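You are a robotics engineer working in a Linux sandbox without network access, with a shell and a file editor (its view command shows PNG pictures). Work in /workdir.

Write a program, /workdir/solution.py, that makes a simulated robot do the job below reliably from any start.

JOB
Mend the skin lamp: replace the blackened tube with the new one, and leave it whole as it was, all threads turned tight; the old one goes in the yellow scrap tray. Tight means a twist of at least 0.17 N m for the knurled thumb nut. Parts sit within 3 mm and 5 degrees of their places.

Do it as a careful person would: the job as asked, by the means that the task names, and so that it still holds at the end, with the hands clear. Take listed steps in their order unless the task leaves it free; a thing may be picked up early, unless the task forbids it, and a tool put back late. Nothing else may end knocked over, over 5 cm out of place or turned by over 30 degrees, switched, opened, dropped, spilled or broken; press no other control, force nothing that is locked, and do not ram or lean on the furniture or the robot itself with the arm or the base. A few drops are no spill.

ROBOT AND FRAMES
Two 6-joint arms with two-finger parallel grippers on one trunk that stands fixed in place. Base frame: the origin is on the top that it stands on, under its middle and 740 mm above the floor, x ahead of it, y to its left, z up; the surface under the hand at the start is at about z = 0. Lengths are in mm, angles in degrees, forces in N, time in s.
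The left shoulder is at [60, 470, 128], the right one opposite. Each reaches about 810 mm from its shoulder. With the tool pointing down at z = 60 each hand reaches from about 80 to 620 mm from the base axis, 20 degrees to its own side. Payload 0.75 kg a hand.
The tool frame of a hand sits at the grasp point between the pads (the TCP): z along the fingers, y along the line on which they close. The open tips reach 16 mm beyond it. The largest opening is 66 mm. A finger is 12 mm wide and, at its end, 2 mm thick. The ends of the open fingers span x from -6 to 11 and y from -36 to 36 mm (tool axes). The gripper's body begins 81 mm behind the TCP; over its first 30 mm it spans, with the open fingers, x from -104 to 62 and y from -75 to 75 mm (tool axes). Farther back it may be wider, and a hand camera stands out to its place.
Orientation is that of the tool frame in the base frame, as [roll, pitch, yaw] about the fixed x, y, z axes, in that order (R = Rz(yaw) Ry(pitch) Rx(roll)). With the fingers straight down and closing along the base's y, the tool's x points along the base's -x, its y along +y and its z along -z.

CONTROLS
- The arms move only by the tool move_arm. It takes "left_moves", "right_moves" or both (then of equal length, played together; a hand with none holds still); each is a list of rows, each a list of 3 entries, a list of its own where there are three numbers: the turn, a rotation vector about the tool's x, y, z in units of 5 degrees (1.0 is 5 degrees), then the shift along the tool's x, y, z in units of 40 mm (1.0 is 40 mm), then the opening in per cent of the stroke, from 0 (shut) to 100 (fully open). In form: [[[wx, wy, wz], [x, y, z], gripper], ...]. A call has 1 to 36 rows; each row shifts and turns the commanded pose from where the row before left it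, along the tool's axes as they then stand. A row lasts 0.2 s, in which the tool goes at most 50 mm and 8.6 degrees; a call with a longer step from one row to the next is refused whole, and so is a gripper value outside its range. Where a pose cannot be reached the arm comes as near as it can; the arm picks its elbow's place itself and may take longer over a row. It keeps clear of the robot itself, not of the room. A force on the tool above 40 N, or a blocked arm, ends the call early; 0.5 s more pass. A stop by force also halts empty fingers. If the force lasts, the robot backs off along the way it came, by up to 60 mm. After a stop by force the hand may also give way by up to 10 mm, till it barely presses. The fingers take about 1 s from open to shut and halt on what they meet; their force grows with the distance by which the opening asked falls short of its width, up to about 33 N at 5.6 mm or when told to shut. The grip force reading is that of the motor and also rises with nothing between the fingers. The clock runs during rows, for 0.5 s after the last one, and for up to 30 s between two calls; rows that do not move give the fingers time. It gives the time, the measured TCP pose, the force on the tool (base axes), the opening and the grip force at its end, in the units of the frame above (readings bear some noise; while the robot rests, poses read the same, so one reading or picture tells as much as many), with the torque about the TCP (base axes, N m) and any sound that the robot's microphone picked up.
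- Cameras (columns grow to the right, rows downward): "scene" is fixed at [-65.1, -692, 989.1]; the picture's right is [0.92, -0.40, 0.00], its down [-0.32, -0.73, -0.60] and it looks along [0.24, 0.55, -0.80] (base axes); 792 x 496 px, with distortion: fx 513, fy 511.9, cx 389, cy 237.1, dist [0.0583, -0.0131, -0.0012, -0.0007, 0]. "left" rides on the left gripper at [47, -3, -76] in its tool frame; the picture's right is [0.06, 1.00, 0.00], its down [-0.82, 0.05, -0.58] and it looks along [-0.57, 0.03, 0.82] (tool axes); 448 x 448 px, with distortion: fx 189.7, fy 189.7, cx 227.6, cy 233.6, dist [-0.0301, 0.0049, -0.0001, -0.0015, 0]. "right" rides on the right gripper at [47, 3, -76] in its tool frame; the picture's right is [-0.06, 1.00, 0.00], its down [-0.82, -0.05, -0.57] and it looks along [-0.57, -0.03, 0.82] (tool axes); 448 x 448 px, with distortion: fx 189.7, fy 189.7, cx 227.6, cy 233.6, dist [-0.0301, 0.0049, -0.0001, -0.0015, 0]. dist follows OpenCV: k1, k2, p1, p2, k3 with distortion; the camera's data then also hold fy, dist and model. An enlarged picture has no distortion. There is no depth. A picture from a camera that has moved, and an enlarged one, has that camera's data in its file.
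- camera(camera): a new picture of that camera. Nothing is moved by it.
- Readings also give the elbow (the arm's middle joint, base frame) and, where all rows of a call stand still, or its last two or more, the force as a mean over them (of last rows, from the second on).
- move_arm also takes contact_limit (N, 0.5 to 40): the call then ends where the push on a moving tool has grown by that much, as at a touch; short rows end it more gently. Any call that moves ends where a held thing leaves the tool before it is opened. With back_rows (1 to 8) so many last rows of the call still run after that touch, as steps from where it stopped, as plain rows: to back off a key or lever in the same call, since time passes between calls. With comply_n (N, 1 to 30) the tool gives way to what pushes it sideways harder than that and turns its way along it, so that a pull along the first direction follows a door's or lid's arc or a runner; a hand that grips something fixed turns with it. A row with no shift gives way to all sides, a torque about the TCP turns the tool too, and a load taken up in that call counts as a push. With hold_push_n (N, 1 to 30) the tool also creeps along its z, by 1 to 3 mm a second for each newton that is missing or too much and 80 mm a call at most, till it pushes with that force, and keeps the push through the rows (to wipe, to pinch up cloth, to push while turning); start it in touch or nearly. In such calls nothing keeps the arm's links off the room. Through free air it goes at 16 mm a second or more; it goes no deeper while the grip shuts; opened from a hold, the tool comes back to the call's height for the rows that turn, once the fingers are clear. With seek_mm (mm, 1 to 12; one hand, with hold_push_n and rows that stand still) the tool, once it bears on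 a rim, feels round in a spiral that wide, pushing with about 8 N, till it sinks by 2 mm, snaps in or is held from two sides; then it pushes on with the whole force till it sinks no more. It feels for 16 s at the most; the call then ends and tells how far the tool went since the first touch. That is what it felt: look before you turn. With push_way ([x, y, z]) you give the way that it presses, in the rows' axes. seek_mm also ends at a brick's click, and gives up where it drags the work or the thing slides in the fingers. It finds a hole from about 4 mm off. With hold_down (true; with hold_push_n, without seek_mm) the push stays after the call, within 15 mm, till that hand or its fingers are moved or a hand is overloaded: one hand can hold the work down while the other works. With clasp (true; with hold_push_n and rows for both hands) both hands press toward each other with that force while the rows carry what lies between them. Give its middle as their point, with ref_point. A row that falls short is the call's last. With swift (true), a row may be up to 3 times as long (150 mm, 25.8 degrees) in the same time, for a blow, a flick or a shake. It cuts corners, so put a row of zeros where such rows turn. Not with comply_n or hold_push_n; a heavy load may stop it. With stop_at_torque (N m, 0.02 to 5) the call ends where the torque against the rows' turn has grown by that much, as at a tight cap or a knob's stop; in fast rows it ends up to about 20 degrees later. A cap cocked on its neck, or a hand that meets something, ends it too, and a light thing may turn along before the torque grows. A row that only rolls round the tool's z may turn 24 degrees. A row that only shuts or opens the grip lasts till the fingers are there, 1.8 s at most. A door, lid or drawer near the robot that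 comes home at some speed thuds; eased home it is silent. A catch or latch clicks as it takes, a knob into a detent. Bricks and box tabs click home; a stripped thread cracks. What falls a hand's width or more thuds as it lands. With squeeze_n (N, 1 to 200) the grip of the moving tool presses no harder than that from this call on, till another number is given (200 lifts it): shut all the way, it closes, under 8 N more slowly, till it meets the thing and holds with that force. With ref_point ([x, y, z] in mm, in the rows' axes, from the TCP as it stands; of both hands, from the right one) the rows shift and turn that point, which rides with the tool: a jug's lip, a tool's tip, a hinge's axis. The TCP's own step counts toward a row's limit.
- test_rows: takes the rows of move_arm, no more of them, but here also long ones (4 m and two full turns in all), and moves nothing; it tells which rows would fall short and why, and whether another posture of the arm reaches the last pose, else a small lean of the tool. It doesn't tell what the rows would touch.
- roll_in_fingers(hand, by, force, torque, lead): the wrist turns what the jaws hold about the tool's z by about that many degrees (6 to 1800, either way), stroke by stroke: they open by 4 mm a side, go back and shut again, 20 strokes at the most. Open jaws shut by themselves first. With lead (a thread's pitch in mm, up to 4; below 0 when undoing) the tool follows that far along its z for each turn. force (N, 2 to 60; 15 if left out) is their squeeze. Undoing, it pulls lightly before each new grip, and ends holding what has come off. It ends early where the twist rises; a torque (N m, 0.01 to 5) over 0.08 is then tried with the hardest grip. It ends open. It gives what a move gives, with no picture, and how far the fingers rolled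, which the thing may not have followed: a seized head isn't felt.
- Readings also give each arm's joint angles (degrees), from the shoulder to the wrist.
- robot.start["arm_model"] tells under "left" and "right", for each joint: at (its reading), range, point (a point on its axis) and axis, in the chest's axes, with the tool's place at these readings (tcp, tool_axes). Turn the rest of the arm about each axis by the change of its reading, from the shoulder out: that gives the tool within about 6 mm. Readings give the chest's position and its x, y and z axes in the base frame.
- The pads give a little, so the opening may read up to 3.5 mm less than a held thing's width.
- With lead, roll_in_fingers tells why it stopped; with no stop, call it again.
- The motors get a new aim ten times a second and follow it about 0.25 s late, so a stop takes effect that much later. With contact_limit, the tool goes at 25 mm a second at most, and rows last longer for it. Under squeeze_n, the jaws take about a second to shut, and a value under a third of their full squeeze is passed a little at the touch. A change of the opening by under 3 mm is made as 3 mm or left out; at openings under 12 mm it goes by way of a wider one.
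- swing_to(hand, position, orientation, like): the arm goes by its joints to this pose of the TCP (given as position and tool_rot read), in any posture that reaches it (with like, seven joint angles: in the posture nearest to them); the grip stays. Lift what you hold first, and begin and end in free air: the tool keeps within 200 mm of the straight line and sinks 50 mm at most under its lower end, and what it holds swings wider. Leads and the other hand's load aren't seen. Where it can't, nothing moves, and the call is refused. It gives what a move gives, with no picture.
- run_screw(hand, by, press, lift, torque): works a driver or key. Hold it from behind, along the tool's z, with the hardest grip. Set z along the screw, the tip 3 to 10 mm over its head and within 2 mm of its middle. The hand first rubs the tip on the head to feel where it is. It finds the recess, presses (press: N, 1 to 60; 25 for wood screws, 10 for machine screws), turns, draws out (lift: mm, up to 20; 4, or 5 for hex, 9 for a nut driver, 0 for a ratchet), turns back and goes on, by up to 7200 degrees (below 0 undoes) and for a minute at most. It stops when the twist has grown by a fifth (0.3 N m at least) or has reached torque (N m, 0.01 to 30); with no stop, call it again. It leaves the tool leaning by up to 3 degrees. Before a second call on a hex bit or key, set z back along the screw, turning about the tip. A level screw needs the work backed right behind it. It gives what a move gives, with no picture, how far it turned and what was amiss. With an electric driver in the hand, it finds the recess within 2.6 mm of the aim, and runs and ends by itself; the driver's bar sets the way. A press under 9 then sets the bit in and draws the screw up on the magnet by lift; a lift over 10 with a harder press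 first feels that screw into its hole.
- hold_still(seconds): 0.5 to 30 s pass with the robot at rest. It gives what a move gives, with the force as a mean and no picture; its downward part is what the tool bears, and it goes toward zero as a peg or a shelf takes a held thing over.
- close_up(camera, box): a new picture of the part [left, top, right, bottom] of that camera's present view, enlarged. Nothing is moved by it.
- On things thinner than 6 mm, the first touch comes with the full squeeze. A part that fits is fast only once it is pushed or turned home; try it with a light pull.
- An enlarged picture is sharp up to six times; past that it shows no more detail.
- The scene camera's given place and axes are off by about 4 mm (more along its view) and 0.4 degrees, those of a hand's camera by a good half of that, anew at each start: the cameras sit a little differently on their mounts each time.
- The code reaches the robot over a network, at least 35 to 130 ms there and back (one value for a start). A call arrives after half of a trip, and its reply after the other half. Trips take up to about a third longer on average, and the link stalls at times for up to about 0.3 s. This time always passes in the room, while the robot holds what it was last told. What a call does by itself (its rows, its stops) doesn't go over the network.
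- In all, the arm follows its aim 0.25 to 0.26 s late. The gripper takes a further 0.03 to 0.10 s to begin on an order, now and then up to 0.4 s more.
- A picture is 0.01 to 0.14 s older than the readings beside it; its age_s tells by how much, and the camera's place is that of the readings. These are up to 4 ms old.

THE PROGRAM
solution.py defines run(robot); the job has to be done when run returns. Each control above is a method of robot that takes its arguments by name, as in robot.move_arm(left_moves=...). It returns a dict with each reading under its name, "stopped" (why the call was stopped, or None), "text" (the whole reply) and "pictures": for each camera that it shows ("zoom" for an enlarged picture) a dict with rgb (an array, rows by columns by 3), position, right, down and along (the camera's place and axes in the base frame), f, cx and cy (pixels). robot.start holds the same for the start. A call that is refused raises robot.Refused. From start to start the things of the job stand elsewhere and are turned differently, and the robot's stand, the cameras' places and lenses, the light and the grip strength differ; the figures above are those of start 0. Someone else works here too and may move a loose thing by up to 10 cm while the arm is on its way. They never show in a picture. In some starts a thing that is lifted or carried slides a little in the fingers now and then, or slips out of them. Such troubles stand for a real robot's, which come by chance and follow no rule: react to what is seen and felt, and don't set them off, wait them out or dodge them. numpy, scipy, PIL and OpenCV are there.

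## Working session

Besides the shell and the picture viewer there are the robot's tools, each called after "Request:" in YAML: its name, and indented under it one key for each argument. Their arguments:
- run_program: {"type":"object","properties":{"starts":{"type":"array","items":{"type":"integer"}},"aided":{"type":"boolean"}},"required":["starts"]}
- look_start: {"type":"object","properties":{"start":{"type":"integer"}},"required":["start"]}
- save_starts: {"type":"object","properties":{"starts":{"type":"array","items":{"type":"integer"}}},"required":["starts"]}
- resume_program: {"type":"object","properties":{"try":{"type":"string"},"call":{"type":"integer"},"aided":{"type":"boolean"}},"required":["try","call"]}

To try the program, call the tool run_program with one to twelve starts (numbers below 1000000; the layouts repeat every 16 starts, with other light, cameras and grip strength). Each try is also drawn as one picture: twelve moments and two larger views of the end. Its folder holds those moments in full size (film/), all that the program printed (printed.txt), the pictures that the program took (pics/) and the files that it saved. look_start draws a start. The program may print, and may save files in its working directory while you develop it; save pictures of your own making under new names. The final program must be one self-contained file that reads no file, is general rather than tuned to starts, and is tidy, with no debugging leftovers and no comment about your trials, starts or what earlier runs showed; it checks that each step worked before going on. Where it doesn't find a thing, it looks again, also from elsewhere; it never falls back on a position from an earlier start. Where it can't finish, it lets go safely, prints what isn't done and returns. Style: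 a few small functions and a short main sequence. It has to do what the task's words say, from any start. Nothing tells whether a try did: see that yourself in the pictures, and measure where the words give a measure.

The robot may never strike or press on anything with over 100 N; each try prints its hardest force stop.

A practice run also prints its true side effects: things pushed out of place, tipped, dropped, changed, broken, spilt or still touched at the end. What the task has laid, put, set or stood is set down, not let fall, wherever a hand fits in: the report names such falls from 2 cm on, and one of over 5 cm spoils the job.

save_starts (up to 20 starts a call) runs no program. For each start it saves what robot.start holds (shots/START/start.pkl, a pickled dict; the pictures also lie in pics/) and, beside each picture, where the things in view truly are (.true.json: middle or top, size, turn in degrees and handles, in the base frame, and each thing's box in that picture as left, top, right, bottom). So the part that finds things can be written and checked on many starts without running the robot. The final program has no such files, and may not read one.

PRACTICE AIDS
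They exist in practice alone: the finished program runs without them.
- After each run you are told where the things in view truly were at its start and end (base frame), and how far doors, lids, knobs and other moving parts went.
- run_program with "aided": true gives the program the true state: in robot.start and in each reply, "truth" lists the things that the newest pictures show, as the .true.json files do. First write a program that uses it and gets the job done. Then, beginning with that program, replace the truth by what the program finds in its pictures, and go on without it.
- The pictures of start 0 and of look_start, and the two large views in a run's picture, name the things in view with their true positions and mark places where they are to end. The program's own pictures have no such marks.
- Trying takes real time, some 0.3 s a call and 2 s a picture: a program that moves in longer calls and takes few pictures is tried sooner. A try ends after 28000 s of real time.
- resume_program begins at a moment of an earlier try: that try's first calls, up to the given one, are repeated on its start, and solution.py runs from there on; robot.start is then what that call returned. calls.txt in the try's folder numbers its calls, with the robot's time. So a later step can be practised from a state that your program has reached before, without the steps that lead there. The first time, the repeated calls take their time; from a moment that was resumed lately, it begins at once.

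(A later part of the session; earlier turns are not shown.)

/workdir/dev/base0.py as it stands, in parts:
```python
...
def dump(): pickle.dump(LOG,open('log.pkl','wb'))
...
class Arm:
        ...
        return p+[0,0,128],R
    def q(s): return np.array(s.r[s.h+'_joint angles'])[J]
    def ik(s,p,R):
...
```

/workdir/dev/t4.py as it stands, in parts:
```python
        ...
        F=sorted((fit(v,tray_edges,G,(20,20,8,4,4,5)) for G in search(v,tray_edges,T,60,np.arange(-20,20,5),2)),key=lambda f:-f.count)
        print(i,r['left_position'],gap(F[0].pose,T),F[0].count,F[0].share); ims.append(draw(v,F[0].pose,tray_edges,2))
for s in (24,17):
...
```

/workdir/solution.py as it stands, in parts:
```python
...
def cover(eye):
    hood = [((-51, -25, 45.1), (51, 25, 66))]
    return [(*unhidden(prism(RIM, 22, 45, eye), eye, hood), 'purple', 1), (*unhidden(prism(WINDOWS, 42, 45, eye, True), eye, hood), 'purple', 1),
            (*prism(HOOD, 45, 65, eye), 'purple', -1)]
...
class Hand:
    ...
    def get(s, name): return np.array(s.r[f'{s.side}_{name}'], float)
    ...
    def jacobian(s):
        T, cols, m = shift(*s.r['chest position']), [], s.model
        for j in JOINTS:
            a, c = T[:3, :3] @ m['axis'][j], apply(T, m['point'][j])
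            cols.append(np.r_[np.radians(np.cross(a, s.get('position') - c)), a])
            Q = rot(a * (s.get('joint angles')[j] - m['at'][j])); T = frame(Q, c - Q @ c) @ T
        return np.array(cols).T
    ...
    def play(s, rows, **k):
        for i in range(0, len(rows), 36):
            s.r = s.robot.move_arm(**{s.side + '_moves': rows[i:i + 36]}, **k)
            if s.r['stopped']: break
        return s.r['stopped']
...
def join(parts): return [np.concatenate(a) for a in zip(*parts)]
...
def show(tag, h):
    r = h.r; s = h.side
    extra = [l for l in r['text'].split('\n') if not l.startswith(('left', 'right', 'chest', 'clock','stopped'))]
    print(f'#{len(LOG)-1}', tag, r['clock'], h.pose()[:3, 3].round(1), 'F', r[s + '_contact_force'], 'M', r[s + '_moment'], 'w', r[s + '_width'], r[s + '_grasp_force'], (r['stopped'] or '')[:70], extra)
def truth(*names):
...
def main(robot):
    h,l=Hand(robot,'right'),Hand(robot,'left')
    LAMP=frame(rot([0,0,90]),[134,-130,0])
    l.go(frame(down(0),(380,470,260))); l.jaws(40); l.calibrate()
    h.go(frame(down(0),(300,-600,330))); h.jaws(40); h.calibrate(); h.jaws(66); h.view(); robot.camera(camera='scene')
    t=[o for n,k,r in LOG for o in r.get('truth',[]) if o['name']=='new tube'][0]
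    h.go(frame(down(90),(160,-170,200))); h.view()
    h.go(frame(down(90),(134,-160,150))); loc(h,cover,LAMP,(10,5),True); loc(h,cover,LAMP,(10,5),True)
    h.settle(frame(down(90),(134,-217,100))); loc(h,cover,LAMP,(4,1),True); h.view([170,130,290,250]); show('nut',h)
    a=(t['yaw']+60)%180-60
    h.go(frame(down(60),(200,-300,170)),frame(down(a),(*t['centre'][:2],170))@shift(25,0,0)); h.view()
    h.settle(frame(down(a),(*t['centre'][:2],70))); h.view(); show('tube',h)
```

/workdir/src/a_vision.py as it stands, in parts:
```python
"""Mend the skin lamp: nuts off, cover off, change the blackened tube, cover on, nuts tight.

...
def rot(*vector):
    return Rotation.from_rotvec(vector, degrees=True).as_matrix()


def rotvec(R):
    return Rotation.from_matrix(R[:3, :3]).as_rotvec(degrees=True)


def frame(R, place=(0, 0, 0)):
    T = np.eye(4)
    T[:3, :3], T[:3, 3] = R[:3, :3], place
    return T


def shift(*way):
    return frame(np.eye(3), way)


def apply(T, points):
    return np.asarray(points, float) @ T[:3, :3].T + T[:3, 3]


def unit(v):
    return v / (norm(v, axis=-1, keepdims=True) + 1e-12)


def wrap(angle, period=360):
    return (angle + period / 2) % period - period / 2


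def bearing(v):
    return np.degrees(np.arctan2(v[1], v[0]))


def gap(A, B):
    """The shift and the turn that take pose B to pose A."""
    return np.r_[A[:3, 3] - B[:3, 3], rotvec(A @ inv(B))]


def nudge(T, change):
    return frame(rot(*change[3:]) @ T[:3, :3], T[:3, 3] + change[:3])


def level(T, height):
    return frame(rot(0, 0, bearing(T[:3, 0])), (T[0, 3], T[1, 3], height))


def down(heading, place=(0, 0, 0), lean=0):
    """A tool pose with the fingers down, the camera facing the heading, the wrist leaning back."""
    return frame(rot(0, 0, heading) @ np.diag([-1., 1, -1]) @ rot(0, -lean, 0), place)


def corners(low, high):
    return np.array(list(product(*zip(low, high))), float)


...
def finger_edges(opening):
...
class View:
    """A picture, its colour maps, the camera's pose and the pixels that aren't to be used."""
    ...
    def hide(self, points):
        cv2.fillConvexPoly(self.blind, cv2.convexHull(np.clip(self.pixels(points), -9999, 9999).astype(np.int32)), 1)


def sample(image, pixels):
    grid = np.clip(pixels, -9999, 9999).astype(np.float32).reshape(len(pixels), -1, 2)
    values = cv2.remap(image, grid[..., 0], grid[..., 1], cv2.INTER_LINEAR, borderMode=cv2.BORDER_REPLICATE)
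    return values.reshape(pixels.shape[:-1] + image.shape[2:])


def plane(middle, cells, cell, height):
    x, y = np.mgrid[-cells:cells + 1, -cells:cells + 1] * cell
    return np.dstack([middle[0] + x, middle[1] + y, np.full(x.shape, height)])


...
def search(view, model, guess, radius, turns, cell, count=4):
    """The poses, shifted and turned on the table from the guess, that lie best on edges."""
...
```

```bash
cd /workdir && python - <<'E'
import pickle
s=pickle.load(open('shots/0/start.pkl','rb'))
print(s['arm_model']['right']); print(s.keys())
E
cat > src/b_hand.py <<'E'


class Thing:
    """Something to be found, with the least fit that counts as a find and its last known pose."""

    def __init__(self, name, model, count, share, height=0, slack=(20, 20, 8, 4, 4, 5), small=False):
        self.name, self.model, self.count, self.share = name, model, count, share
        self.height, self.slack, self.small = height, slack, small
        self.pose, self.twins, self.is_level = None, [], False

    def locate(self, view, guess, radius, turn):
        """The thing's pose near the guess, or None; the places of its twins don't count."""
        turns, cell = ([0], .5) if self.small else (np.arange(-turn, turn + 1, 5), 2 + radius // 150)
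        fits = [fit(view, self.model, start, self.slack)
                for start in [guess] + search(view, self.model, guess, radius, turns, cell)]
        fits = [f for f in fits if f.count >= self.count and f.share >= self.share
                and all(norm(f.pose[:2, 3] - twin[:2]) > 30 for twin in self.twins)]
        return max(fits, key=lambda f: f.count).pose if fits else None


# ---------------------------------------------------------------- hands

class Trouble(Exception):
    """What keeps a step from going on."""


OPEN, LOOKOUT_HEIGHT = 66, 320
LOOKOUTS = ((110, 310), (240, 0), (240, 250), (200, -250), (380, -100))  # ahead of an arm's foot, and inward


class Hand:
    """One arm. Its pose is the reading, mended by the tilt and the sag that its camera has shown."""

    def __init__(self, robot, side, readings):
        self.robot, self.side, self.readings = robot, side, readings
        self.arm = robot.start['arm_model'][side]
        self.foot = (np.array(self.arm['point'][0]) + readings['chest position'])[:2]
        self.tilt, self.sag, self.opening = np.zeros(3), 0, OPEN
        self.eye = inv(self.pose) @ View(robot.start['pictures'][side]).pose
        self.load, self.held, self.heard = None, np.eye(4), ''

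    def read(self, name):
        return np.array(self.readings[f'{self.side}_{name}'], float)

    def read_pose(self):
        return frame(Rotation.from_euler('xyz', self.read('tool_rot'), degrees=True).as_matrix(), self.read('position'))

    def azimuth(self, pose):
        return bearing(pose[:2, 3] - self.foot)

    def wrist(self, pose):
        """The angle of the last joint in a pose that points down."""
        return wrap(self.azimuth(pose) - bearing(pose[:3, 1]) + 90)

    def error(self, pose):
        return np.r_[0, 0, -self.sag, rot(0, 0, self.azimuth(pose)) @ self.tilt]

    @property
    def pose(self):
        return nudge(self.read_pose(), self.error(self.read_pose()))

    def is_at(self, goal, tolerance):
        miss = gap(goal, self.pose)
        return norm(miss[:2]) < tolerance and abs(miss[2]) < 4 and norm(miss[3:]) < 1.2 * tolerance

    def jacobian(self):
        chain, columns = shift(*self.readings['chest position']), []
        for j in (0, 1, 3, 4, 5, 6):
            axis, point = chain[:3, :3] @ self.arm['axis'][j], apply(chain, self.arm['point'][j])
            columns.append(np.r_[np.radians(np.cross(axis, self.read('position') - point)), axis])
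            turn = rot(*axis * (self.read('joint angles')[j] - self.arm['at'][j]))
            chain = frame(turn, point - turn @ point) @ chain
        return np.array(columns).T

    # Moving

    def play(self, steps, **options):
        """Run (turn, shift) steps in the tool's axes; tells whether one of the options stopped them."""
        rows = [[(turn / 5).tolist(), (way / 40).tolist(), 100 * self.opening / OPEN] for turn, way in steps]
        for first in range(0, len(rows), 36):
            reply = self.robot.move_arm(**{self.side + '_moves': rows[first:first + 36]}, **options)
            self.readings.update(reply)
            self.heard += ''.join(line for line in reply['text'].splitlines() if line.startswith('heard'))
            if self.load and self.read('width') < 8:
                raise Trouble(f'the {self.load.name} slipped out of the fingers')
            if reply['stopped'] and not options:
                raise Trouble(reply['stopped'])
            if reply['stopped']:
                return True
        return False

    def go(self, *path, step=30, **options):
        now, steps = self.read_pose(), []
        for goal in path:
            change = gap(nudge(goal, -self.error(goal)), now)
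            count = 1 + int(max(norm(change[:3]) / step, norm(change[3:]) / 8))
            for _ in range(count):
                steps.append((change[3:] @ now[:3, :3] / count, change[:3] @ now[:3, :3] / count))
                now = nudge(now, change / count)
        return self.play(steps, **options)

    def rise(self, height, step=10):
        self.go(shift(0, 0, height) @ self.pose, step=step)

    def roll(self, angle, deeper=0, step=24, **options):
        count = 1 + int(abs(angle) / step)
        return self.play([(angle / count * Z, deeper / count * Z)] * count, **options)

    def push(self, force, **options):
        self.play([(0 * Z, 0 * Z)] * 8, hold_push_n=force, **options)

    def ease(self):
        """Take a push off, so that the hand doesn't plunge when it lets go."""
        for _ in range(12):
            if self.read('contact_force')[2] > 5:
                self.rise(2.5)

    def travel(self, goal, height=100):
        """Go up, then across to above the goal, keeping off the arm's foot and within the wrist's range."""
        start, end = (shift(0, 0, max(height - T[2, 3], 0)) @ T for T in (self.pose, goal))
        start[2, 3] = max(start[2, 3], end[2, 3])
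        turn = self.azimuth(end) - self.azimuth(start) - self.wrist(end) + self.wrist(start)
        lean, way = rotvec(end @ inv(frame(rot(0, 0, turn)) @ start)), (end - start)[:2, 3]
        path = [start] * 3
        for part in np.linspace(0, 1, 2 + int(max(norm(way) / 24, (abs(turn) + norm(lean)) / 7))):
            out = start[:2, 3] + part * way - self.foot
            place = np.r_[self.foot + unit(out) * max(norm(out), 185), start[2, 3]]
            path.append(frame(rot(*part * lean) @ rot(0, 0, part * turn) @ start[:3, :3], place))
        self.go(*path, path[-1], end)

    def settle(self, goal, tolerance):
        """Come to rest at the goal with every joint arriving from the same side, past its friction."""
        for _ in range(4):
            joints = self.jacobian()
            up = np.linalg.solve(joints, [0, 0, 12, 0, 0, 0])
            side = np.sign(up)
            side[[0, 3, 5]] = 1, -np.sign(joints[:3, 0] @ joints[:3, 3]), 1
            detour = joints @ (side * np.maximum(abs(up), 1.4))
            self.go(*[nudge(goal, detour * part) for part in (1, 1, .7, .4, .2, .07, 0)])
            if self.is_at(goal, tolerance):
                return

    def lower(self, goal, beyond=12):
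        """Feel the way down to the goal and beyond it; tells how far above it the hand came to bear."""
        for _ in range(4):
            before = self.pose[2, 3]
            self.go(shift(0, 0, -beyond) @ goal, step=2.5, contact_limit=6)
            short = self.pose[2, 3] - goal[2, 3]
            if short < 2 or before - self.pose[2, 3] < 1:
                break
        return short

    # Gripping

    def jaws(self, opening):
        self.opening, self.load, self.held = opening, None, np.eye(4)
        self.roll(0)

    def grip(self, width):
        self.jaws(0)
        if not width - 4.5 < self.read('width') < width + 3:
            raise Trouble(f'the fingers shut to {self.read("width")} mm instead of {width} mm')

    def take(self, thing, width):
        self.grip(width)
        self.load, self.held = thing, inv(self.pose) @ thing.pose

    def release(self, opening):
        self.ease()
        if self.load:
            self.load.pose = self.pose @ self.held
        self.jaws(opening)
        self.rise(40, step=5)

    # Seeing

    def view(self, box=None):
        """A picture, or an enlarged part of it, with the fingers hidden."""
        view = View(self.robot.close_up(camera=self.side, box=box)['pictures']['zoom'] if box
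                    else self.robot.camera(camera=self.side)['pictures'][self.side])
        view.pose = self.pose @ self.eye
        finger = np.r_[corners((-3, -1.5, 17), (9.5, 3, 17)), corners((-34, 7, -70), (27, 38, -70))]
        for side in (1, -1):
            view.hide(apply(self.pose, (finger + self.read('width') / 2 * Y) * [1, side, 1]))
        return view

    def calibrate(self):
        """Find where the camera sits on its mount from how it sees the fingers."""
        self.jaws(40)
        view = View(self.robot.close_up(camera=self.side, box=[130, 110, 330, 310])['pictures']['zoom'])
        view.pose = self.eye
        fingers = fit(view, lambda eye: finger_edges(self.read('width')), np.eye(4), (2, 2, 2, .15, .15, .15))
        if fingers.share > .5:
            self.eye = inv(fingers.pose) @ self.eye
        self.jaws(OPEN)

    def note(self, thing, pose):
        """Keep the pose that was seen; a thing that is known to stand level shows the hand's own error."""
        if thing.is_level:
            seen = inv(self.pose) @ pose
            self.tilt += rot(0, 0, -self.azimuth(self.pose)) @ np.degrees(np.cross(pose[:3, 2], Z))
            self.sag += (self.pose @ seen)[2, 3] - thing.height
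            pose = level(self.pose @ seen, thing.height)
        thing.pose = pose

    def sight(self, thing):
        """See afresh where the thing is, and how the load sits in the fingers."""
        view = self.view()
        if self.load and self.load.model:
            pose = self.load.locate(view, self.pose @ self.held, 10, 0)
            self.held = self.held if pose is None else inv(self.pose) @ pose
        for radius, turn in ((20, 5), (130, 90)):
            pose = thing.locate(view, thing.pose, radius, turn)
            if pose is not None:
                self.note(thing, pose)
                return view
        raise Trouble(f"the {thing.name} isn't where it was")

    def look_down(self, place, box=None):
        if not self.load:
            self.opening = OPEN
        self.travel(down(0, (*place[:2], LOOKOUT_HEIGHT)))
        return self.view(box)

    def find(self, thing):
        """Look for the thing from high above: where it was last, then all over the arm's reach."""
        places = [self.foot + (ahead, -inward * np.sign(self.foot[1])) for ahead, inward in LOOKOUTS]
        for place in places if thing.pose is None else [thing.pose[:2, 3]] + places:
            view = self.look_down(place, [135, 30, 315, 210] if thing.small else None)
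            guess = frame(rot(0, 0, 90), (*place, thing.height))
            pose = thing.locate(view, guess, 170 if thing.small else 300, 90)
            if pose is not None:
                return self.note(thing, pose)
        raise Trouble(f"the {thing.name} can't be found")

    def line_up(self, thing, offset, hover, tolerance=1, height=100):
        """Hover over the pose that puts the load, or the bare tool, at this offset on the thing; give that pose."""
        if not self.load:
            self.jaws(OPEN)
        for tries in range(10):
            aim = shift(0, 0, hover) @ thing.pose @ offset @ inv(self.held)
            miss = gap(aim, self.pose)
            if tries and self.is_at(aim, tolerance * max(1, tries / 4)):
                return shift(0, 0, -hover) @ aim
            if norm(miss[:2]) > 25 or norm(miss[3:]) > 20:
                self.travel(aim, height)
            else:
                self.settle(aim, .7 * tolerance)
            self.sight(thing)
        raise Trouble(f"the hand doesn't come to rest over the {thing.name}")
E
cat > src/c_job.py <<'E'


# ---------------------------------------------------------------- the job

STUDS, SEATS = (87, -87), (50, -50)  # along and across the lamp
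NUT_WIDTH, TUBE_WIDTH, HOOD_WIDTH = 24, 16, 48
STROKE, THREAD = 270, 2170  # degrees
COVER_CARRY = 135


def free_spot(hand, wish, half_size):
    """The middle of the bare patch of table that lies nearest to the wish."""
    view, cell = hand.look_down(wish), 3
    points = plane(wish, 110, cell, 0)
    pixels = view.pixels(points)
    shown = sample(view.blind, pixels) == 0
    light, warm = (cv2.GaussianBlur(sample(view.maps[name], pixels), (0, 0), 1) for name in ('light', 'warm'))
    bare = shown & (np.hypot(*np.gradient(light)) < .06) & (abs(warm - np.median(warm[shown])) < .05)
    patch = np.ones(2 * np.array(half_size) // cell + 1, np.uint8)
    reach = norm(points[..., :2] - hand.foot, axis=2)
    spots = points[(cv2.erode(bare.astype(np.uint8), patch, borderValue=0) > 0) & (reach > 220) & (reach < 540)]
    if not len(spots):
        raise Trouble('there is no bare patch of table')
    return frame(rot(0, 0, 90), spots[norm(spots[:, :2] - wish[:2], axis=1).argmin()])


def set_down(hand, pose, opening, height=100):
    goal = pose @ inv(hand.held)
    hand.travel(goal, height)
    hand.go(shift(0, 0, 25) @ goal, step=15)
    if hand.lower(goal) > 8:
        raise Trouble(f'something is in the way of the {hand.load.name}')
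    hand.release(opening)


class Job:
    def __init__(self, robot):
        readings = dict(robot.start)
        self.left, self.right = Hand(robot, 'left', readings), Hand(robot, 'right', readings)
        self.lamp = Thing('lamp', cover_edges, 60, .45)
        self.cover = Thing('cover', cover_edges, 60, .45, -22)
        self.tray = Thing('tray', tray_edges, 50, .6)
        self.new_tube = Thing('new tube', tube_edges, 65, .65, 10)
        self.old_tube = Thing('old tube', None, 65, .65, 10)
        self.nuts = {stud: Thing('nut', nut_edges, 30, .35, 0, (5, 5, 5, 1, 1, .1), small=True) for stud in STUDS}
        self.lamp.is_level = self.tray.is_level = True
        self.seat = self.nut_spot = self.cover_spot = None

    def stand_back(self, hand):
        hand.travel(down(0, (*hand.foot + (240, 0), LOOKOUT_HEIGHT)))

    def survey(self):
        for hand in (self.left, self.right):
            self.stand_back(hand)
            hand.calibrate()
        self.right.find(self.lamp)
        self.right.line_up(self.lamp, down(0, (0, 0, 130)), 0, 10)
        self.nut_spot = free_spot(self.right, apply(self.lamp.pose, (0, -130, 0)), (36, 76))

    def facing(self, stud):
        """The heading on the lamp at which the camera sees most of the cover from over this stud."""
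        wrist = self.right.wrist(self.lamp.pose @ down(0, (stud, 0, 0)))
        return wrist - 150 if stud > 0 else 0

    def straddle_nut(self, stud):
        hand = self.right
        goal = hand.line_up(self.lamp, down(self.facing(stud), (stud, 0, 66)), 24)
        hand.jaws(NUT_WIDTH + 10)
        if hand.lower(goal, beyond=0) > 4:
            raise Trouble("the fingers don't get down beside the nut")

    def stroke(self, way, angle=STROKE, **options):
        """Take a new grip on the nut and turn it; way is 1 to tighten and -1 to undo."""
        hand = self.right
        hand.ease()
        hand.jaws(NUT_WIDTH + 10)
        hand.roll(-way * STROKE / 2 - hand.read('joint angles')[6], np.clip(hand.pose[2, 3] - 66, -2, 2))
        hand.grip(NUT_WIDTH)
        return hand.roll(way * angle, way * angle / 360, **options)

    def take_off_nut(self, stud):
        hand, nut = self.right, self.nuts[stud]
        self.straddle_nut(stud)
        self.stroke(-1, 30, step=5, hold_push_n=10)
        for _ in range(THREAD // STROKE + 1):
            self.stroke(-1)
        nut.pose = frame(self.lamp.pose, apply(hand.pose, (0, 0, 16)))
        hand.jaws(NUT_WIDTH + 10)
        hand.roll(hand.wrist(nut.pose @ down(0)) - hand.read('joint angles')[6])
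        hand.take(nut, NUT_WIDTH)
        hand.rise(25, step=4)
        set_down(hand, self.nut_spot @ shift(40 * np.sign(stud), 0, 0), NUT_WIDTH + 12, 90)
        hand.sight(nut)

    def pick_cover(self):
        hand = self.right
        goal = hand.line_up(self.cover, down(0, (3, 0, 65)), 25, height=COVER_CARRY)
        if hand.lower(goal, beyond=0) > 4:
            raise Trouble("the fingers don't get down beside the hood")
        hand.take(self.cover, HOOD_WIDTH)
        hand.rise(45, step=4)

    def take_off_cover(self):
        hand = self.right
        self.cover_spot = free_spot(hand, hand.foot + (240, -310), (100, 125))
        self.cover.pose = self.lamp.pose
        self.pick_cover()
        set_down(hand, self.cover_spot @ shift(0, 0, -22), OPEN, COVER_CARRY)
        hand.sight(self.cover)
        self.lamp.model, self.lamp.share = body_edges, .55

    def take_out_tube(self):
        left, right, lamp = self.left, self.right, self.lamp
        left.find(self.tray)
        left.line_up(lamp, down(180, (40, -20, 150)), 0, 10)
        view = left.sight(lamp)
        ends = [[(along, seat, 34) for along in (-52, -46, -40, 40, 46, 52)] for seat in SEATS]
        light = sample(view.maps['light'], view.pixels(apply(lamp.pose, ends))).mean(1)
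        if np.ptp(light) < .25:
            raise Trouble('neither tube looks blackened')
        self.seat = SEATS[light.argmin()]
        grip = down(180, (10, self.seat, 30), 40) @ shift(-3, 0, -7)
        left.travel(lamp.pose @ shift(150, 0, 110) @ grip)

        prop = right.line_up(lamp, down(-165, (-62, .4 * self.seat, 14), -10) @ shift(-3, 0, -16), 50, 1.5, 130)
        right.jaws(0)
        if right.lower(prop) > 5:
            raise Trouble("the fingers don't reach the lamp's floor")
        left.travel(lamp.pose @ shift(40, 0, 60) @ grip)
        left.sight(lamp)
        goal = left.line_up(lamp, grip, 30)
        left.jaws(TUBE_WIDTH + 14)
        if left.lower(goal, beyond=0) > 4:
            raise Trouble("the fingers don't get down beside the old tube")
        right.push(28, hold_down=True)
        self.old_tube.pose = lamp.pose @ shift(0, self.seat, 30)
        left.take(self.old_tube, TUBE_WIDTH)
        for _ in range(20):
            left.rise(5, step=3)
            if 'pop' in left.heard:
                break
        else:
            raise Trouble("the old tube doesn't come out")
        left.rise(30)
        left.travel(self.tray.pose @ shift(30, 0, 0) @ inv(left.held))
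        right.rise(70, step=5)

    def scrap_tube(self):
        hand = self.left
        goal = hand.line_up(self.tray, shift(0, 0, 12), 60, 2)
        if hand.lower(goal) > 12:
            raise Trouble("the old tube doesn't reach the tray's floor")
        hand.release(TUBE_WIDTH + 8)
        self.stand_back(hand)

    def pick_tube(self):
        hand, tube = self.right, self.new_tube
        tube.twins = [apply(self.lamp.pose, (0, -self.seat, 30))]
        hand.find(tube)
        if abs(hand.wrist(tube.pose)) > 90:
            tube.pose = tube.pose @ frame(rot(0, 0, 180))
        hand.line_up(tube, down(0), 80, 5)
        view = hand.sight(tube)
        places = np.arange(-32, 33, 4)
        prints = [[(along + x, y, -4) for x in (-10, -5, 0, 5, 10) for y in (-22, -15, 15, 22)] for along in places]
        cardboard = (sample(view.maps['warm'], view.pixels(apply(tube.pose, prints))) > .15).mean(1)
        along = places[(cardboard + .003 * abs(places)).argmin()]
        goal = hand.line_up(tube, down(0, (along + 3, 0, 8)), 35)
        hand.jaws(TUBE_WIDTH + 14)
        if hand.lower(goal, beyond=3) > 5:
            raise Trouble("the fingers don't get down beside the new tube")
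        hand.take(tube, TUBE_WIDTH)
        hand.rise(40, step=5)

    def put_in_tube(self):
        hand = self.right
        self.pick_tube()
        goal = hand.line_up(self.lamp, shift(0, self.seat, 30), 22, .7)
        if hand.lower(goal) > 4:
            raise Trouble("the new tube doesn't go into its cradles")
        for force in (12, 18, 24, 30):
            if 'snap' not in hand.heard:
                hand.push(force)
        if 'snap' not in hand.heard:
            raise Trouble("the new tube doesn't snap in")
        hand.release(TUBE_WIDTH + 10)
        hand.line_up(self.lamp, down(0, (3, 0, 100)), 0, 5)

    def put_on_cover(self):
        hand, lamp = self.right, self.lamp
        self.pick_cover()
        lens = Thing('lens', lens_edges, 40, .3, 0, (8, 8, 1, .05, .05, 3))
        lens.pose = lamp.pose
        goal = hand.line_up(lens, np.eye(4), 20, .6, COVER_CARRY)
        if hand.lower(goal) > 3:
            hand.push(10)
        if hand.pose[2, 3] - goal[2, 3] > 3:
            hand.push(10, seek_mm=4)
        if hand.pose[2, 3] - goal[2, 3] > 3:
            raise Trouble("the cover doesn't go over the studs")
        hand.release(OPEN)
        hand.sight(self.cover)
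        lamp.model, lamp.share, lamp.pose = cover_edges, .45, level(self.cover.pose, 0)

    def put_on_nut(self, stud):
        hand, nut = self.right, self.nuts[stud]
        goal = hand.line_up(nut, down(0, (0, 0, 16)), 28, .8)
        hand.jaws(NUT_WIDTH + 10)
        if hand.lower(goal) > 4:
            raise Trouble("the fingers don't get down beside the nut")
        hand.take(nut, NUT_WIDTH)
        goal = hand.line_up(self.lamp, frame(rot(0, 0, self.facing(stud)), (stud, 0, 51)), 11, .6, 95)
        if hand.lower(goal) > 2.5:
            hand.push(8, seek_mm=3)
        if hand.pose[2, 3] - goal[2, 3] > 2.5:
            raise Trouble("the nut doesn't go onto its stud")
        hand.release(NUT_WIDTH + 10)

    def tighten_nut(self, stud):
        hand = self.right
        self.straddle_nut(stud)
        self.stroke(1, hold_push_n=5)
        for strokes in range(THREAD // STROKE + 4):
            if self.stroke(1, step=16, stop_at_torque=.15):
                break
        else:
            raise Trouble("the nut doesn't get tight")
        for _ in range(8):
            if hand.read('moment')[2] < .4:
                hand.roll(3)
        hand.release(NUT_WIDTH + 10)


def run(robot):
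    job = Job(robot)
    job.survey()
    for stud in STUDS:
        job.take_off_nut(stud)
    job.take_off_cover()
    job.take_out_tube()
    job.scrap_tube()
    job.put_in_tube()
    job.put_on_cover()
    for stud in STUDS:
        job.put_on_nut(stud)
        job.tighten_nut(stud)
    job.stand_back(job.right)
E
cat > dev/tail.py <<'E'


# ================= development wrapper =================
import time, pickle, traceback, sys
np.set_printoptions(precision=2, suppress=True, linewidth=220)
LOG, OUT, VIEWS = [], [], []
def say(*a): OUT.append(' '.join(str(x) for x in a))
class Logged:
    def __init__(s, r): s.r = r; s.start = r.start; s.Refused = r.Refused; LOG.append(('start', {}, r.start))
    def __getattr__(s, n):
        f = getattr(s.r, n)
        def g(**k):
            o = f(**k); LOG.append((n, k, o))
            if n == 'move_arm':
                sd = 'left' if 'left_moves' in k else 'right'; fr = sys._getframe(2); names = []
                while fr and len(names) < 3:
                    if fr.f_code.co_name != 'wrapped': names.append(fr.f_code.co_name)
                    fr = fr.f_back
                extra = [l for l in o['text'].split('\n') if not l.startswith(('left', 'right', 'chest', 'clock', 'stopped'))]
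                say(f'  #{len(LOG)-1}', o['clock'], sd[0], '<'.join(names), o[sd + '_position'], 'J', o[sd + '_joint angles'][6], 'F', o[sd + '_contact_force'], 'Mz', o[sd + '_moment'][2], 'w', o[sd + '_width'], {a: b for a, b in k.items() if 'moves' not in a} or '', (o['stopped'] or '')[:150], extra or '')
            return o
        return g
KEY = {'lamp': 'body', 'lens': 'body', 'old tube': 'blackened'}
def truths(name):
    t = LOG[-1][2].get('truth') or []
    return [(o['centre'], o['yaw'], o.get('tilt')) for o in t if KEY.get(name, name) in o['name'] and 'centre' in o]
def trace(owner, name, after=None):
    f = getattr(owner, name)
    def wrapped(*a, **k):
        if not after: say(f'== {name}', [x for x in a[1:] if isinstance(x, (int, float))], f'#{len(LOG)-1}')
        r = f(*a, **k)
        if after: after(r, *a, **k)
        return r
    wrapped.__name__, wrapped.__doc__ = f.__name__, f.__doc__
    setattr(owner, name, wrapped)
FITS = []
_fit = fit
def fit(*a):
    f = _fit(*a); FITS.append(f); return f
def p6(T): return np.r_[T[:3, 3], np.degrees(T[2, :2]), bearing(T[:3, 0])].round(1).tolist()
def located(r, thing, view, guess, radius, *a):
    F = sorted(FITS[-5:], key=lambda f: -f.count); VIEWS.append((len(LOG) - 1, thing.name, thing.model.__name__, view.pose, guess, r, np.packbits(view.blind)))
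    say(f'  @{len(LOG)-1}', thing.name, radius, None if r is None else p6(r), [(int(f.count), round(float(f.share), 2)) for f in F if f is F[0] or norm(gap(f.pose, F[0].pose)) > 3][:2], truths(thing.name))
trace(Thing, 'locate', located)
trace(Hand, 'lower', lambda r, h, *a, **k: say('  short', round(r, 1), gap(h.pose, a[0])))
trace(Hand, 'line_up', lambda r, h, t, o, hover, *a, **k: say('  lined', t.name, gap(h.pose, shift(0, 0, hover) @ r), 'tilt', h.tilt, 'sag', round(h.sag, 1), 'held', p6(h.held)))
for _n, _f in list(vars(Job).items()):
    if callable(_f) and not _n.startswith('_') and _n not in ('facing', 'stroke'): trace(Job, _n)
_init = Trouble.__init__
def _trouble(s, *a): _init(s, *a); say('!! TROUBLE', a, f'#{len(LOG)-1}')
Trouble.__init__ = _trouble
_run = run
def run(robot):
    t = time.time()
    try: _run(Logged(robot))
    except Exception as e: say(traceback.format_exc()); print('EXC', repr(e)[:150], [f.name for f in traceback.extract_tb(e.__traceback__) if f.name not in ('wrapped', 'run')])
    finally:
        print('calls', len(LOG) - 1, 'real', round(time.time() - t))
        pickle.dump(LOG, open('log.pkl', 'wb')); pickle.dump(VIEWS, open('views.pkl', 'wb')); open('trace.txt', 'w').write('\n'.join(OUT) + '\n')
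E
cat > mk.sh <<'E'
#!/bin/bash
cd /workdir; cat src/a_vision.py src/b_hand.py src/c_job.py > dev/sol.py
if [ "$1" = final ]; then cp dev/sol.py solution.py; else cat dev/sol.py dev/tail.py $1 > solution.py; fi
python -c "import solution" && wc -l dev/sol.py; rm -rf __pycache__
E
chmod +x mk.sh; ./mk.sh; df -h /workdir | tail -1; du -sh runs
```

```text
{'at': [18.47, -17.72, 0.0, 91.84, -0.05, 106.68, 18.34], 'range': [[-175.0, 175.0], [-104.0, 70.0], [0.0, 0.0], [2.0, 178.0], [-175.0, 175.0], [-105.0, 126.0], [-175.0, 175.0]], 'point': [[60.0, -470.0, -48.0], [60.0, -470.0, 0.0], [60.0, -470.0, 0.0], [27.2, -481.0, 303.9], [209.7, -420.0, 358.6], [300.9, -389.6, 386.0], [299.5, -390.1, 281.3]], 'axis': [[0.0, 0.0, 1.0], [-0.3167, 0.9485, 0.0], [0.0, 0.0, 0.0], [-0.3167, 0.9485, 0.0], [0.9123, 0.3047, 0.2736], [-0.3165, 0.9486, -0.0009], [-0.0131, -0.0053, -0.9999]], 'slides': [False, False, False, False, False, False, False], 'tcp': [298.4, -390.6, 186.3], 'tool_axes': [[-0.9999, -0.0011, 0.0123], [-0.0011, 1.0, -0.0053], [-0.0123, -0.0053, -0.9999]]}
dict_keys(['stopped', 'text', 'clock', 'left_position', 'left_tool_rot', 'left_contact_force', 'left_moment', 'left_width', 'left_grasp_force', 'left_joint angles', 'left_elbow', 'right_position', 'right_tool_rot', 'right_contact_force', 'right_moment', 'right_width', 'right_grasp_force', 'right_joint angles', 'right_elbow', 'chest position', 'chest axes', 'pictures', 'arm_model'])
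776 dev/sol.py
/dev/vda        252G  2.1G   80G   3% /
637M	runs
```

Request:
run_program:
  starts: [32,33,34,35]
  aided: true

```text
start 32: the program ran to its end; ended at 164 s after 101 calls; force stops 0; side effects: none; picture: runs/017_start32/film.png
truly, at the start (base frame, mm): lamp front cover middle [134.0, -130.0, 43.0], turned -90.0 degrees; white tube middle [84.0, -130.0, 30.0], turned -90.0 degrees; new tube middle [300.0, -514.0, 10.0], turned 135.0 degrees; knurled thumb nut middle [134.0, -43.0, 53.0], turned -90.0 degrees; knurled thumb nut middle [134.0, -217.0, 53.0], turned -90.0 degrees; blackened tube middle [184.0, -130.0, 30.0], turned -90.0 degrees; yellow scrap tray top [254.0, 160.0, 4.0], turned -90.0 degrees; yellow scrap tray middle [254.0, 160.0, 14.0], turned -90.0 degrees; leaflet middle [466.0, -169.0, 133.0], turned -83.0 degrees; skin lamp body middle [134.0, -198.0, 28.0], turned -90.0 degrees; tube packing rest middle [246.0, -483.0, 10.0], turned -77.0 degrees
truly, at the end (base frame, mm): lamp front cover middle [134.0, -134.0, 43.0], turned -90.0 degrees; white tube middle [84.0, -134.0, 30.0], turned -90.0 degrees; new tube middle [300.0, -514.0, 10.0], turned 135.0 degrees; knurled thumb nut middle [270.0, -85.0, 8.0], turned -150.0 degrees; knurled thumb nut middle [134.0, -221.0, 53.0], turned -90.0 degrees; blackened tube middle [184.0, -134.0, 30.0], turned -90.0 degrees; yellow scrap tray top [254.0, 160.0, 4.0], turned -90.0 degrees; skin lamp body middle [134.0, -202.0, 28.0], turned -90.0 degrees; leaflet middle [466.0, -169.0, 133.0], turned -83.0 degrees; yellow scrap tray middle [254.0, 160.0, 14.0], turned -90.0 degrees; tube packing rest middle [246.0, -483.0, 10.0], turned -77.0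 degrees
EXC Trouble("the hand doesn't come to rest over the lamp") ['take_off_nut', 'straddle_nut', 'line_up']
calls 101 real 161

start 33: the program ran to its end; ended at 315 s after 181 calls; force stops 0; side effects: none; picture: runs/017_start33/film.png
truly, at the start (base frame, mm): lamp front cover middle [134.0, -130.0, 43.0], turned -90.0 degrees; white tube middle [84.0, -130.0, 30.0], turned -90.0 degrees; new tube middle [304.0, -340.0, 8.0], turned -91.0 degrees; knurled thumb nut middle [134.0, -43.0, 53.0], turned -90.0 degrees; knurled thumb nut middle [134.0, -217.0, 53.0], turned -90.0 degrees; blackened tube middle [184.0, -130.0, 30.0], turned -90.0 degrees; yellow scrap tray top [254.0, 160.0, 4.0], turned -90.0 degrees; lens tissue box middle [559.0, 420.0, 25.0], turned -79.0 degrees; tube packing rest middle [254.0, -470.0, 10.0], turned -90.0 degrees; leaflet middle [442.0, -153.0, 133.0], turned -86.0 degrees; yellow scrap tray middle [254.0, 160.0, 14.0], turned -90.0 degrees; skin lamp body middle [134.0, -198.0, 28.0], turned -90.0 degrees; drying beads tub middle [559.0, 800.0, 45.0], turned -102.0 degrees
truly, at the end (base frame, mm): lamp front cover middle [280.0, -734.0, 22.0], turned -89.0 degrees; white tube middle [83.0, -141.0, 30.0], turned -90.0 degrees; new tube middle [304.0, -340.0, 8.0], turned -91.0 degrees; knurled thumb nut middle [276.0, -93.0, 8.0], turned -155.0 degrees; knurled thumb nut middle [279.0, -172.0, 8.0], turned -164.0 degrees; blackened tube middle [183.0, -140.0, 30.0], turned -90.0 degrees; yellow scrap tray top [254.0, 160.0, 4.0], turned -90.0 degrees; tube packing rest middle [254.0, -470.0, 10.0], turned -90.0 degrees; yellow scrap tray middle [254.0, 160.0, 14.0], turned -90.0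 degrees; skin lamp body middle [134.0, -208.0, 28.0], turned -90.0 degrees; leaflet middle [442.0, -153.0, 133.0], turned -86.0 degrees
EXC Trouble("the hand doesn't come to rest over the lamp") ['take_out_tube', 'line_up']
calls 181 real 286

start 34: the program ran to its end; ended at 161 s after 105 calls; force stops 0; side effects: none; picture: runs/017_start34/film.png
truly, at the start (base frame, mm): lamp front cover middle [134.0, -130.0, 43.0], turned -90.0 degrees; white tube middle [84.0, -130.0, 30.0], turned -90.0 degrees; new tube middle [313.0, -467.0, 11.0], turned 177.0 degrees; knurled thumb nut middle [134.0, -43.0, 53.0], turned -90.0 degrees; knurled thumb nut middle [134.0, -217.0, 53.0], turned -90.0 degrees; blackened tube middle [184.0, -130.0, 30.0], turned -90.0 degrees; yellow scrap tray top [254.0, 160.0, 4.0], turned -90.0 degrees; yellow scrap tray middle [254.0, 160.0, 14.0], turned -90.0 degrees; leaflet middle [463.0, -195.0, 133.0], turned -78.0 degrees; skin lamp body middle [134.0, -198.0, 28.0], turned -90.0 degrees; tube packing rest middle [269.0, -473.0, 10.0], turned -99.0 degrees
truly, at the end (base frame, mm): lamp front cover middle [134.0, -132.0, 43.0], turned -90.0 degrees; white tube middle [84.0, -132.0, 30.0], turned -90.0 degrees; new tube middle [313.0, -467.0, 11.0], turned 177.0 degrees; knurled thumb nut middle [280.0, -98.0, 8.0], turned -157.0 degrees; knurled thumb nut middle [134.0, -219.0, 53.0], turned -90.0 degrees; blackened tube middle [184.0, -132.0, 30.0], turned -90.0 degrees; yellow scrap tray top [254.0, 160.0, 4.0], turned -90.0 degrees; skin lamp body middle [134.0, -200.0, 28.0], turned -90.0 degrees; leaflet middle [463.0, -195.0, 133.0], turned -78.0 degrees; yellow scrap tray middle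 [254.0, 160.0, 14.0], turned -90.0 degrees; tube packing rest middle [269.0, -473.0, 10.0], turned -99.0 degrees
EXC Trouble("the hand doesn't come to rest over the lamp") ['take_off_nut', 'straddle_nut', 'line_up']
calls 105 real 155

start 35: the program ran to its end; ended at 330 s after 182 calls; force stops 0; side effects: none; picture: runs/017_start35/film.png
truly, at the start (base frame, mm): lamp front cover middle [134.0, -130.0, 43.0], turned -90.0 degrees; white tube middle [84.0, -130.0, 30.0], turned -90.0 degrees; new tube middle [350.0, -445.0, 8.0], turned -61.0 degrees; knurled thumb nut middle [134.0, -43.0, 53.0], turned -90.0 degrees; knurled thumb nut middle [134.0, -217.0, 53.0], turned -90.0 degrees; blackened tube middle [184.0, -130.0, 30.0], turned -90.0 degrees; yellow scrap tray top [254.0, 160.0, 4.0], turned -90.0 degrees; lens tissue box middle [559.0, 420.0, 25.0], turned -79.0 degrees; tube packing rest middle [254.0, -470.0, 10.0], turned -90.0 degrees; yellow scrap tray middle [254.0, 160.0, 14.0], turned -90.0 degrees; drying beads tub middle [559.0, 800.0, 45.0], turned -102.0 degrees; leaflet middle [443.0, -125.0, 133.0], turned -97.0 degrees
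truly, at the end (base frame, mm): lamp front cover middle [303.0, -739.0, 22.0], turned -91.0 degrees; white tube middle [82.0, -138.0, 30.0], turned -89.0 degrees; new tube middle [350.0, -445.0, 8.0], turned -61.0 degrees; knurled thumb nut middle [280.0, -86.0, 8.0], turned -174.0 degrees; knurled thumb nut middle [281.0, -167.0, 8.0], turned -168.0 degrees; blackened tube middle [182.0, -136.0, 30.0], turned -89.0 degrees; yellow scrap tray top [254.0, 160.0, 4.0], turned -90.0 degrees; tube packing rest middle [254.0, -470.0, 10.0], turned -90.0 degrees; yellow scrap tray middle [254.0, 160.0, 14.0], turned -90.0 degrees; skin lamp body middle [134.0, -205.0, 28.0], turned -89.0 degrees; leaflet middle [443.0, -125.0, 133.0], turned -97.0 degrees
EXC Trouble("the hand doesn't come to rest over the lamp") ['take_out_tube', 'line_up']
calls 182 real 300
```

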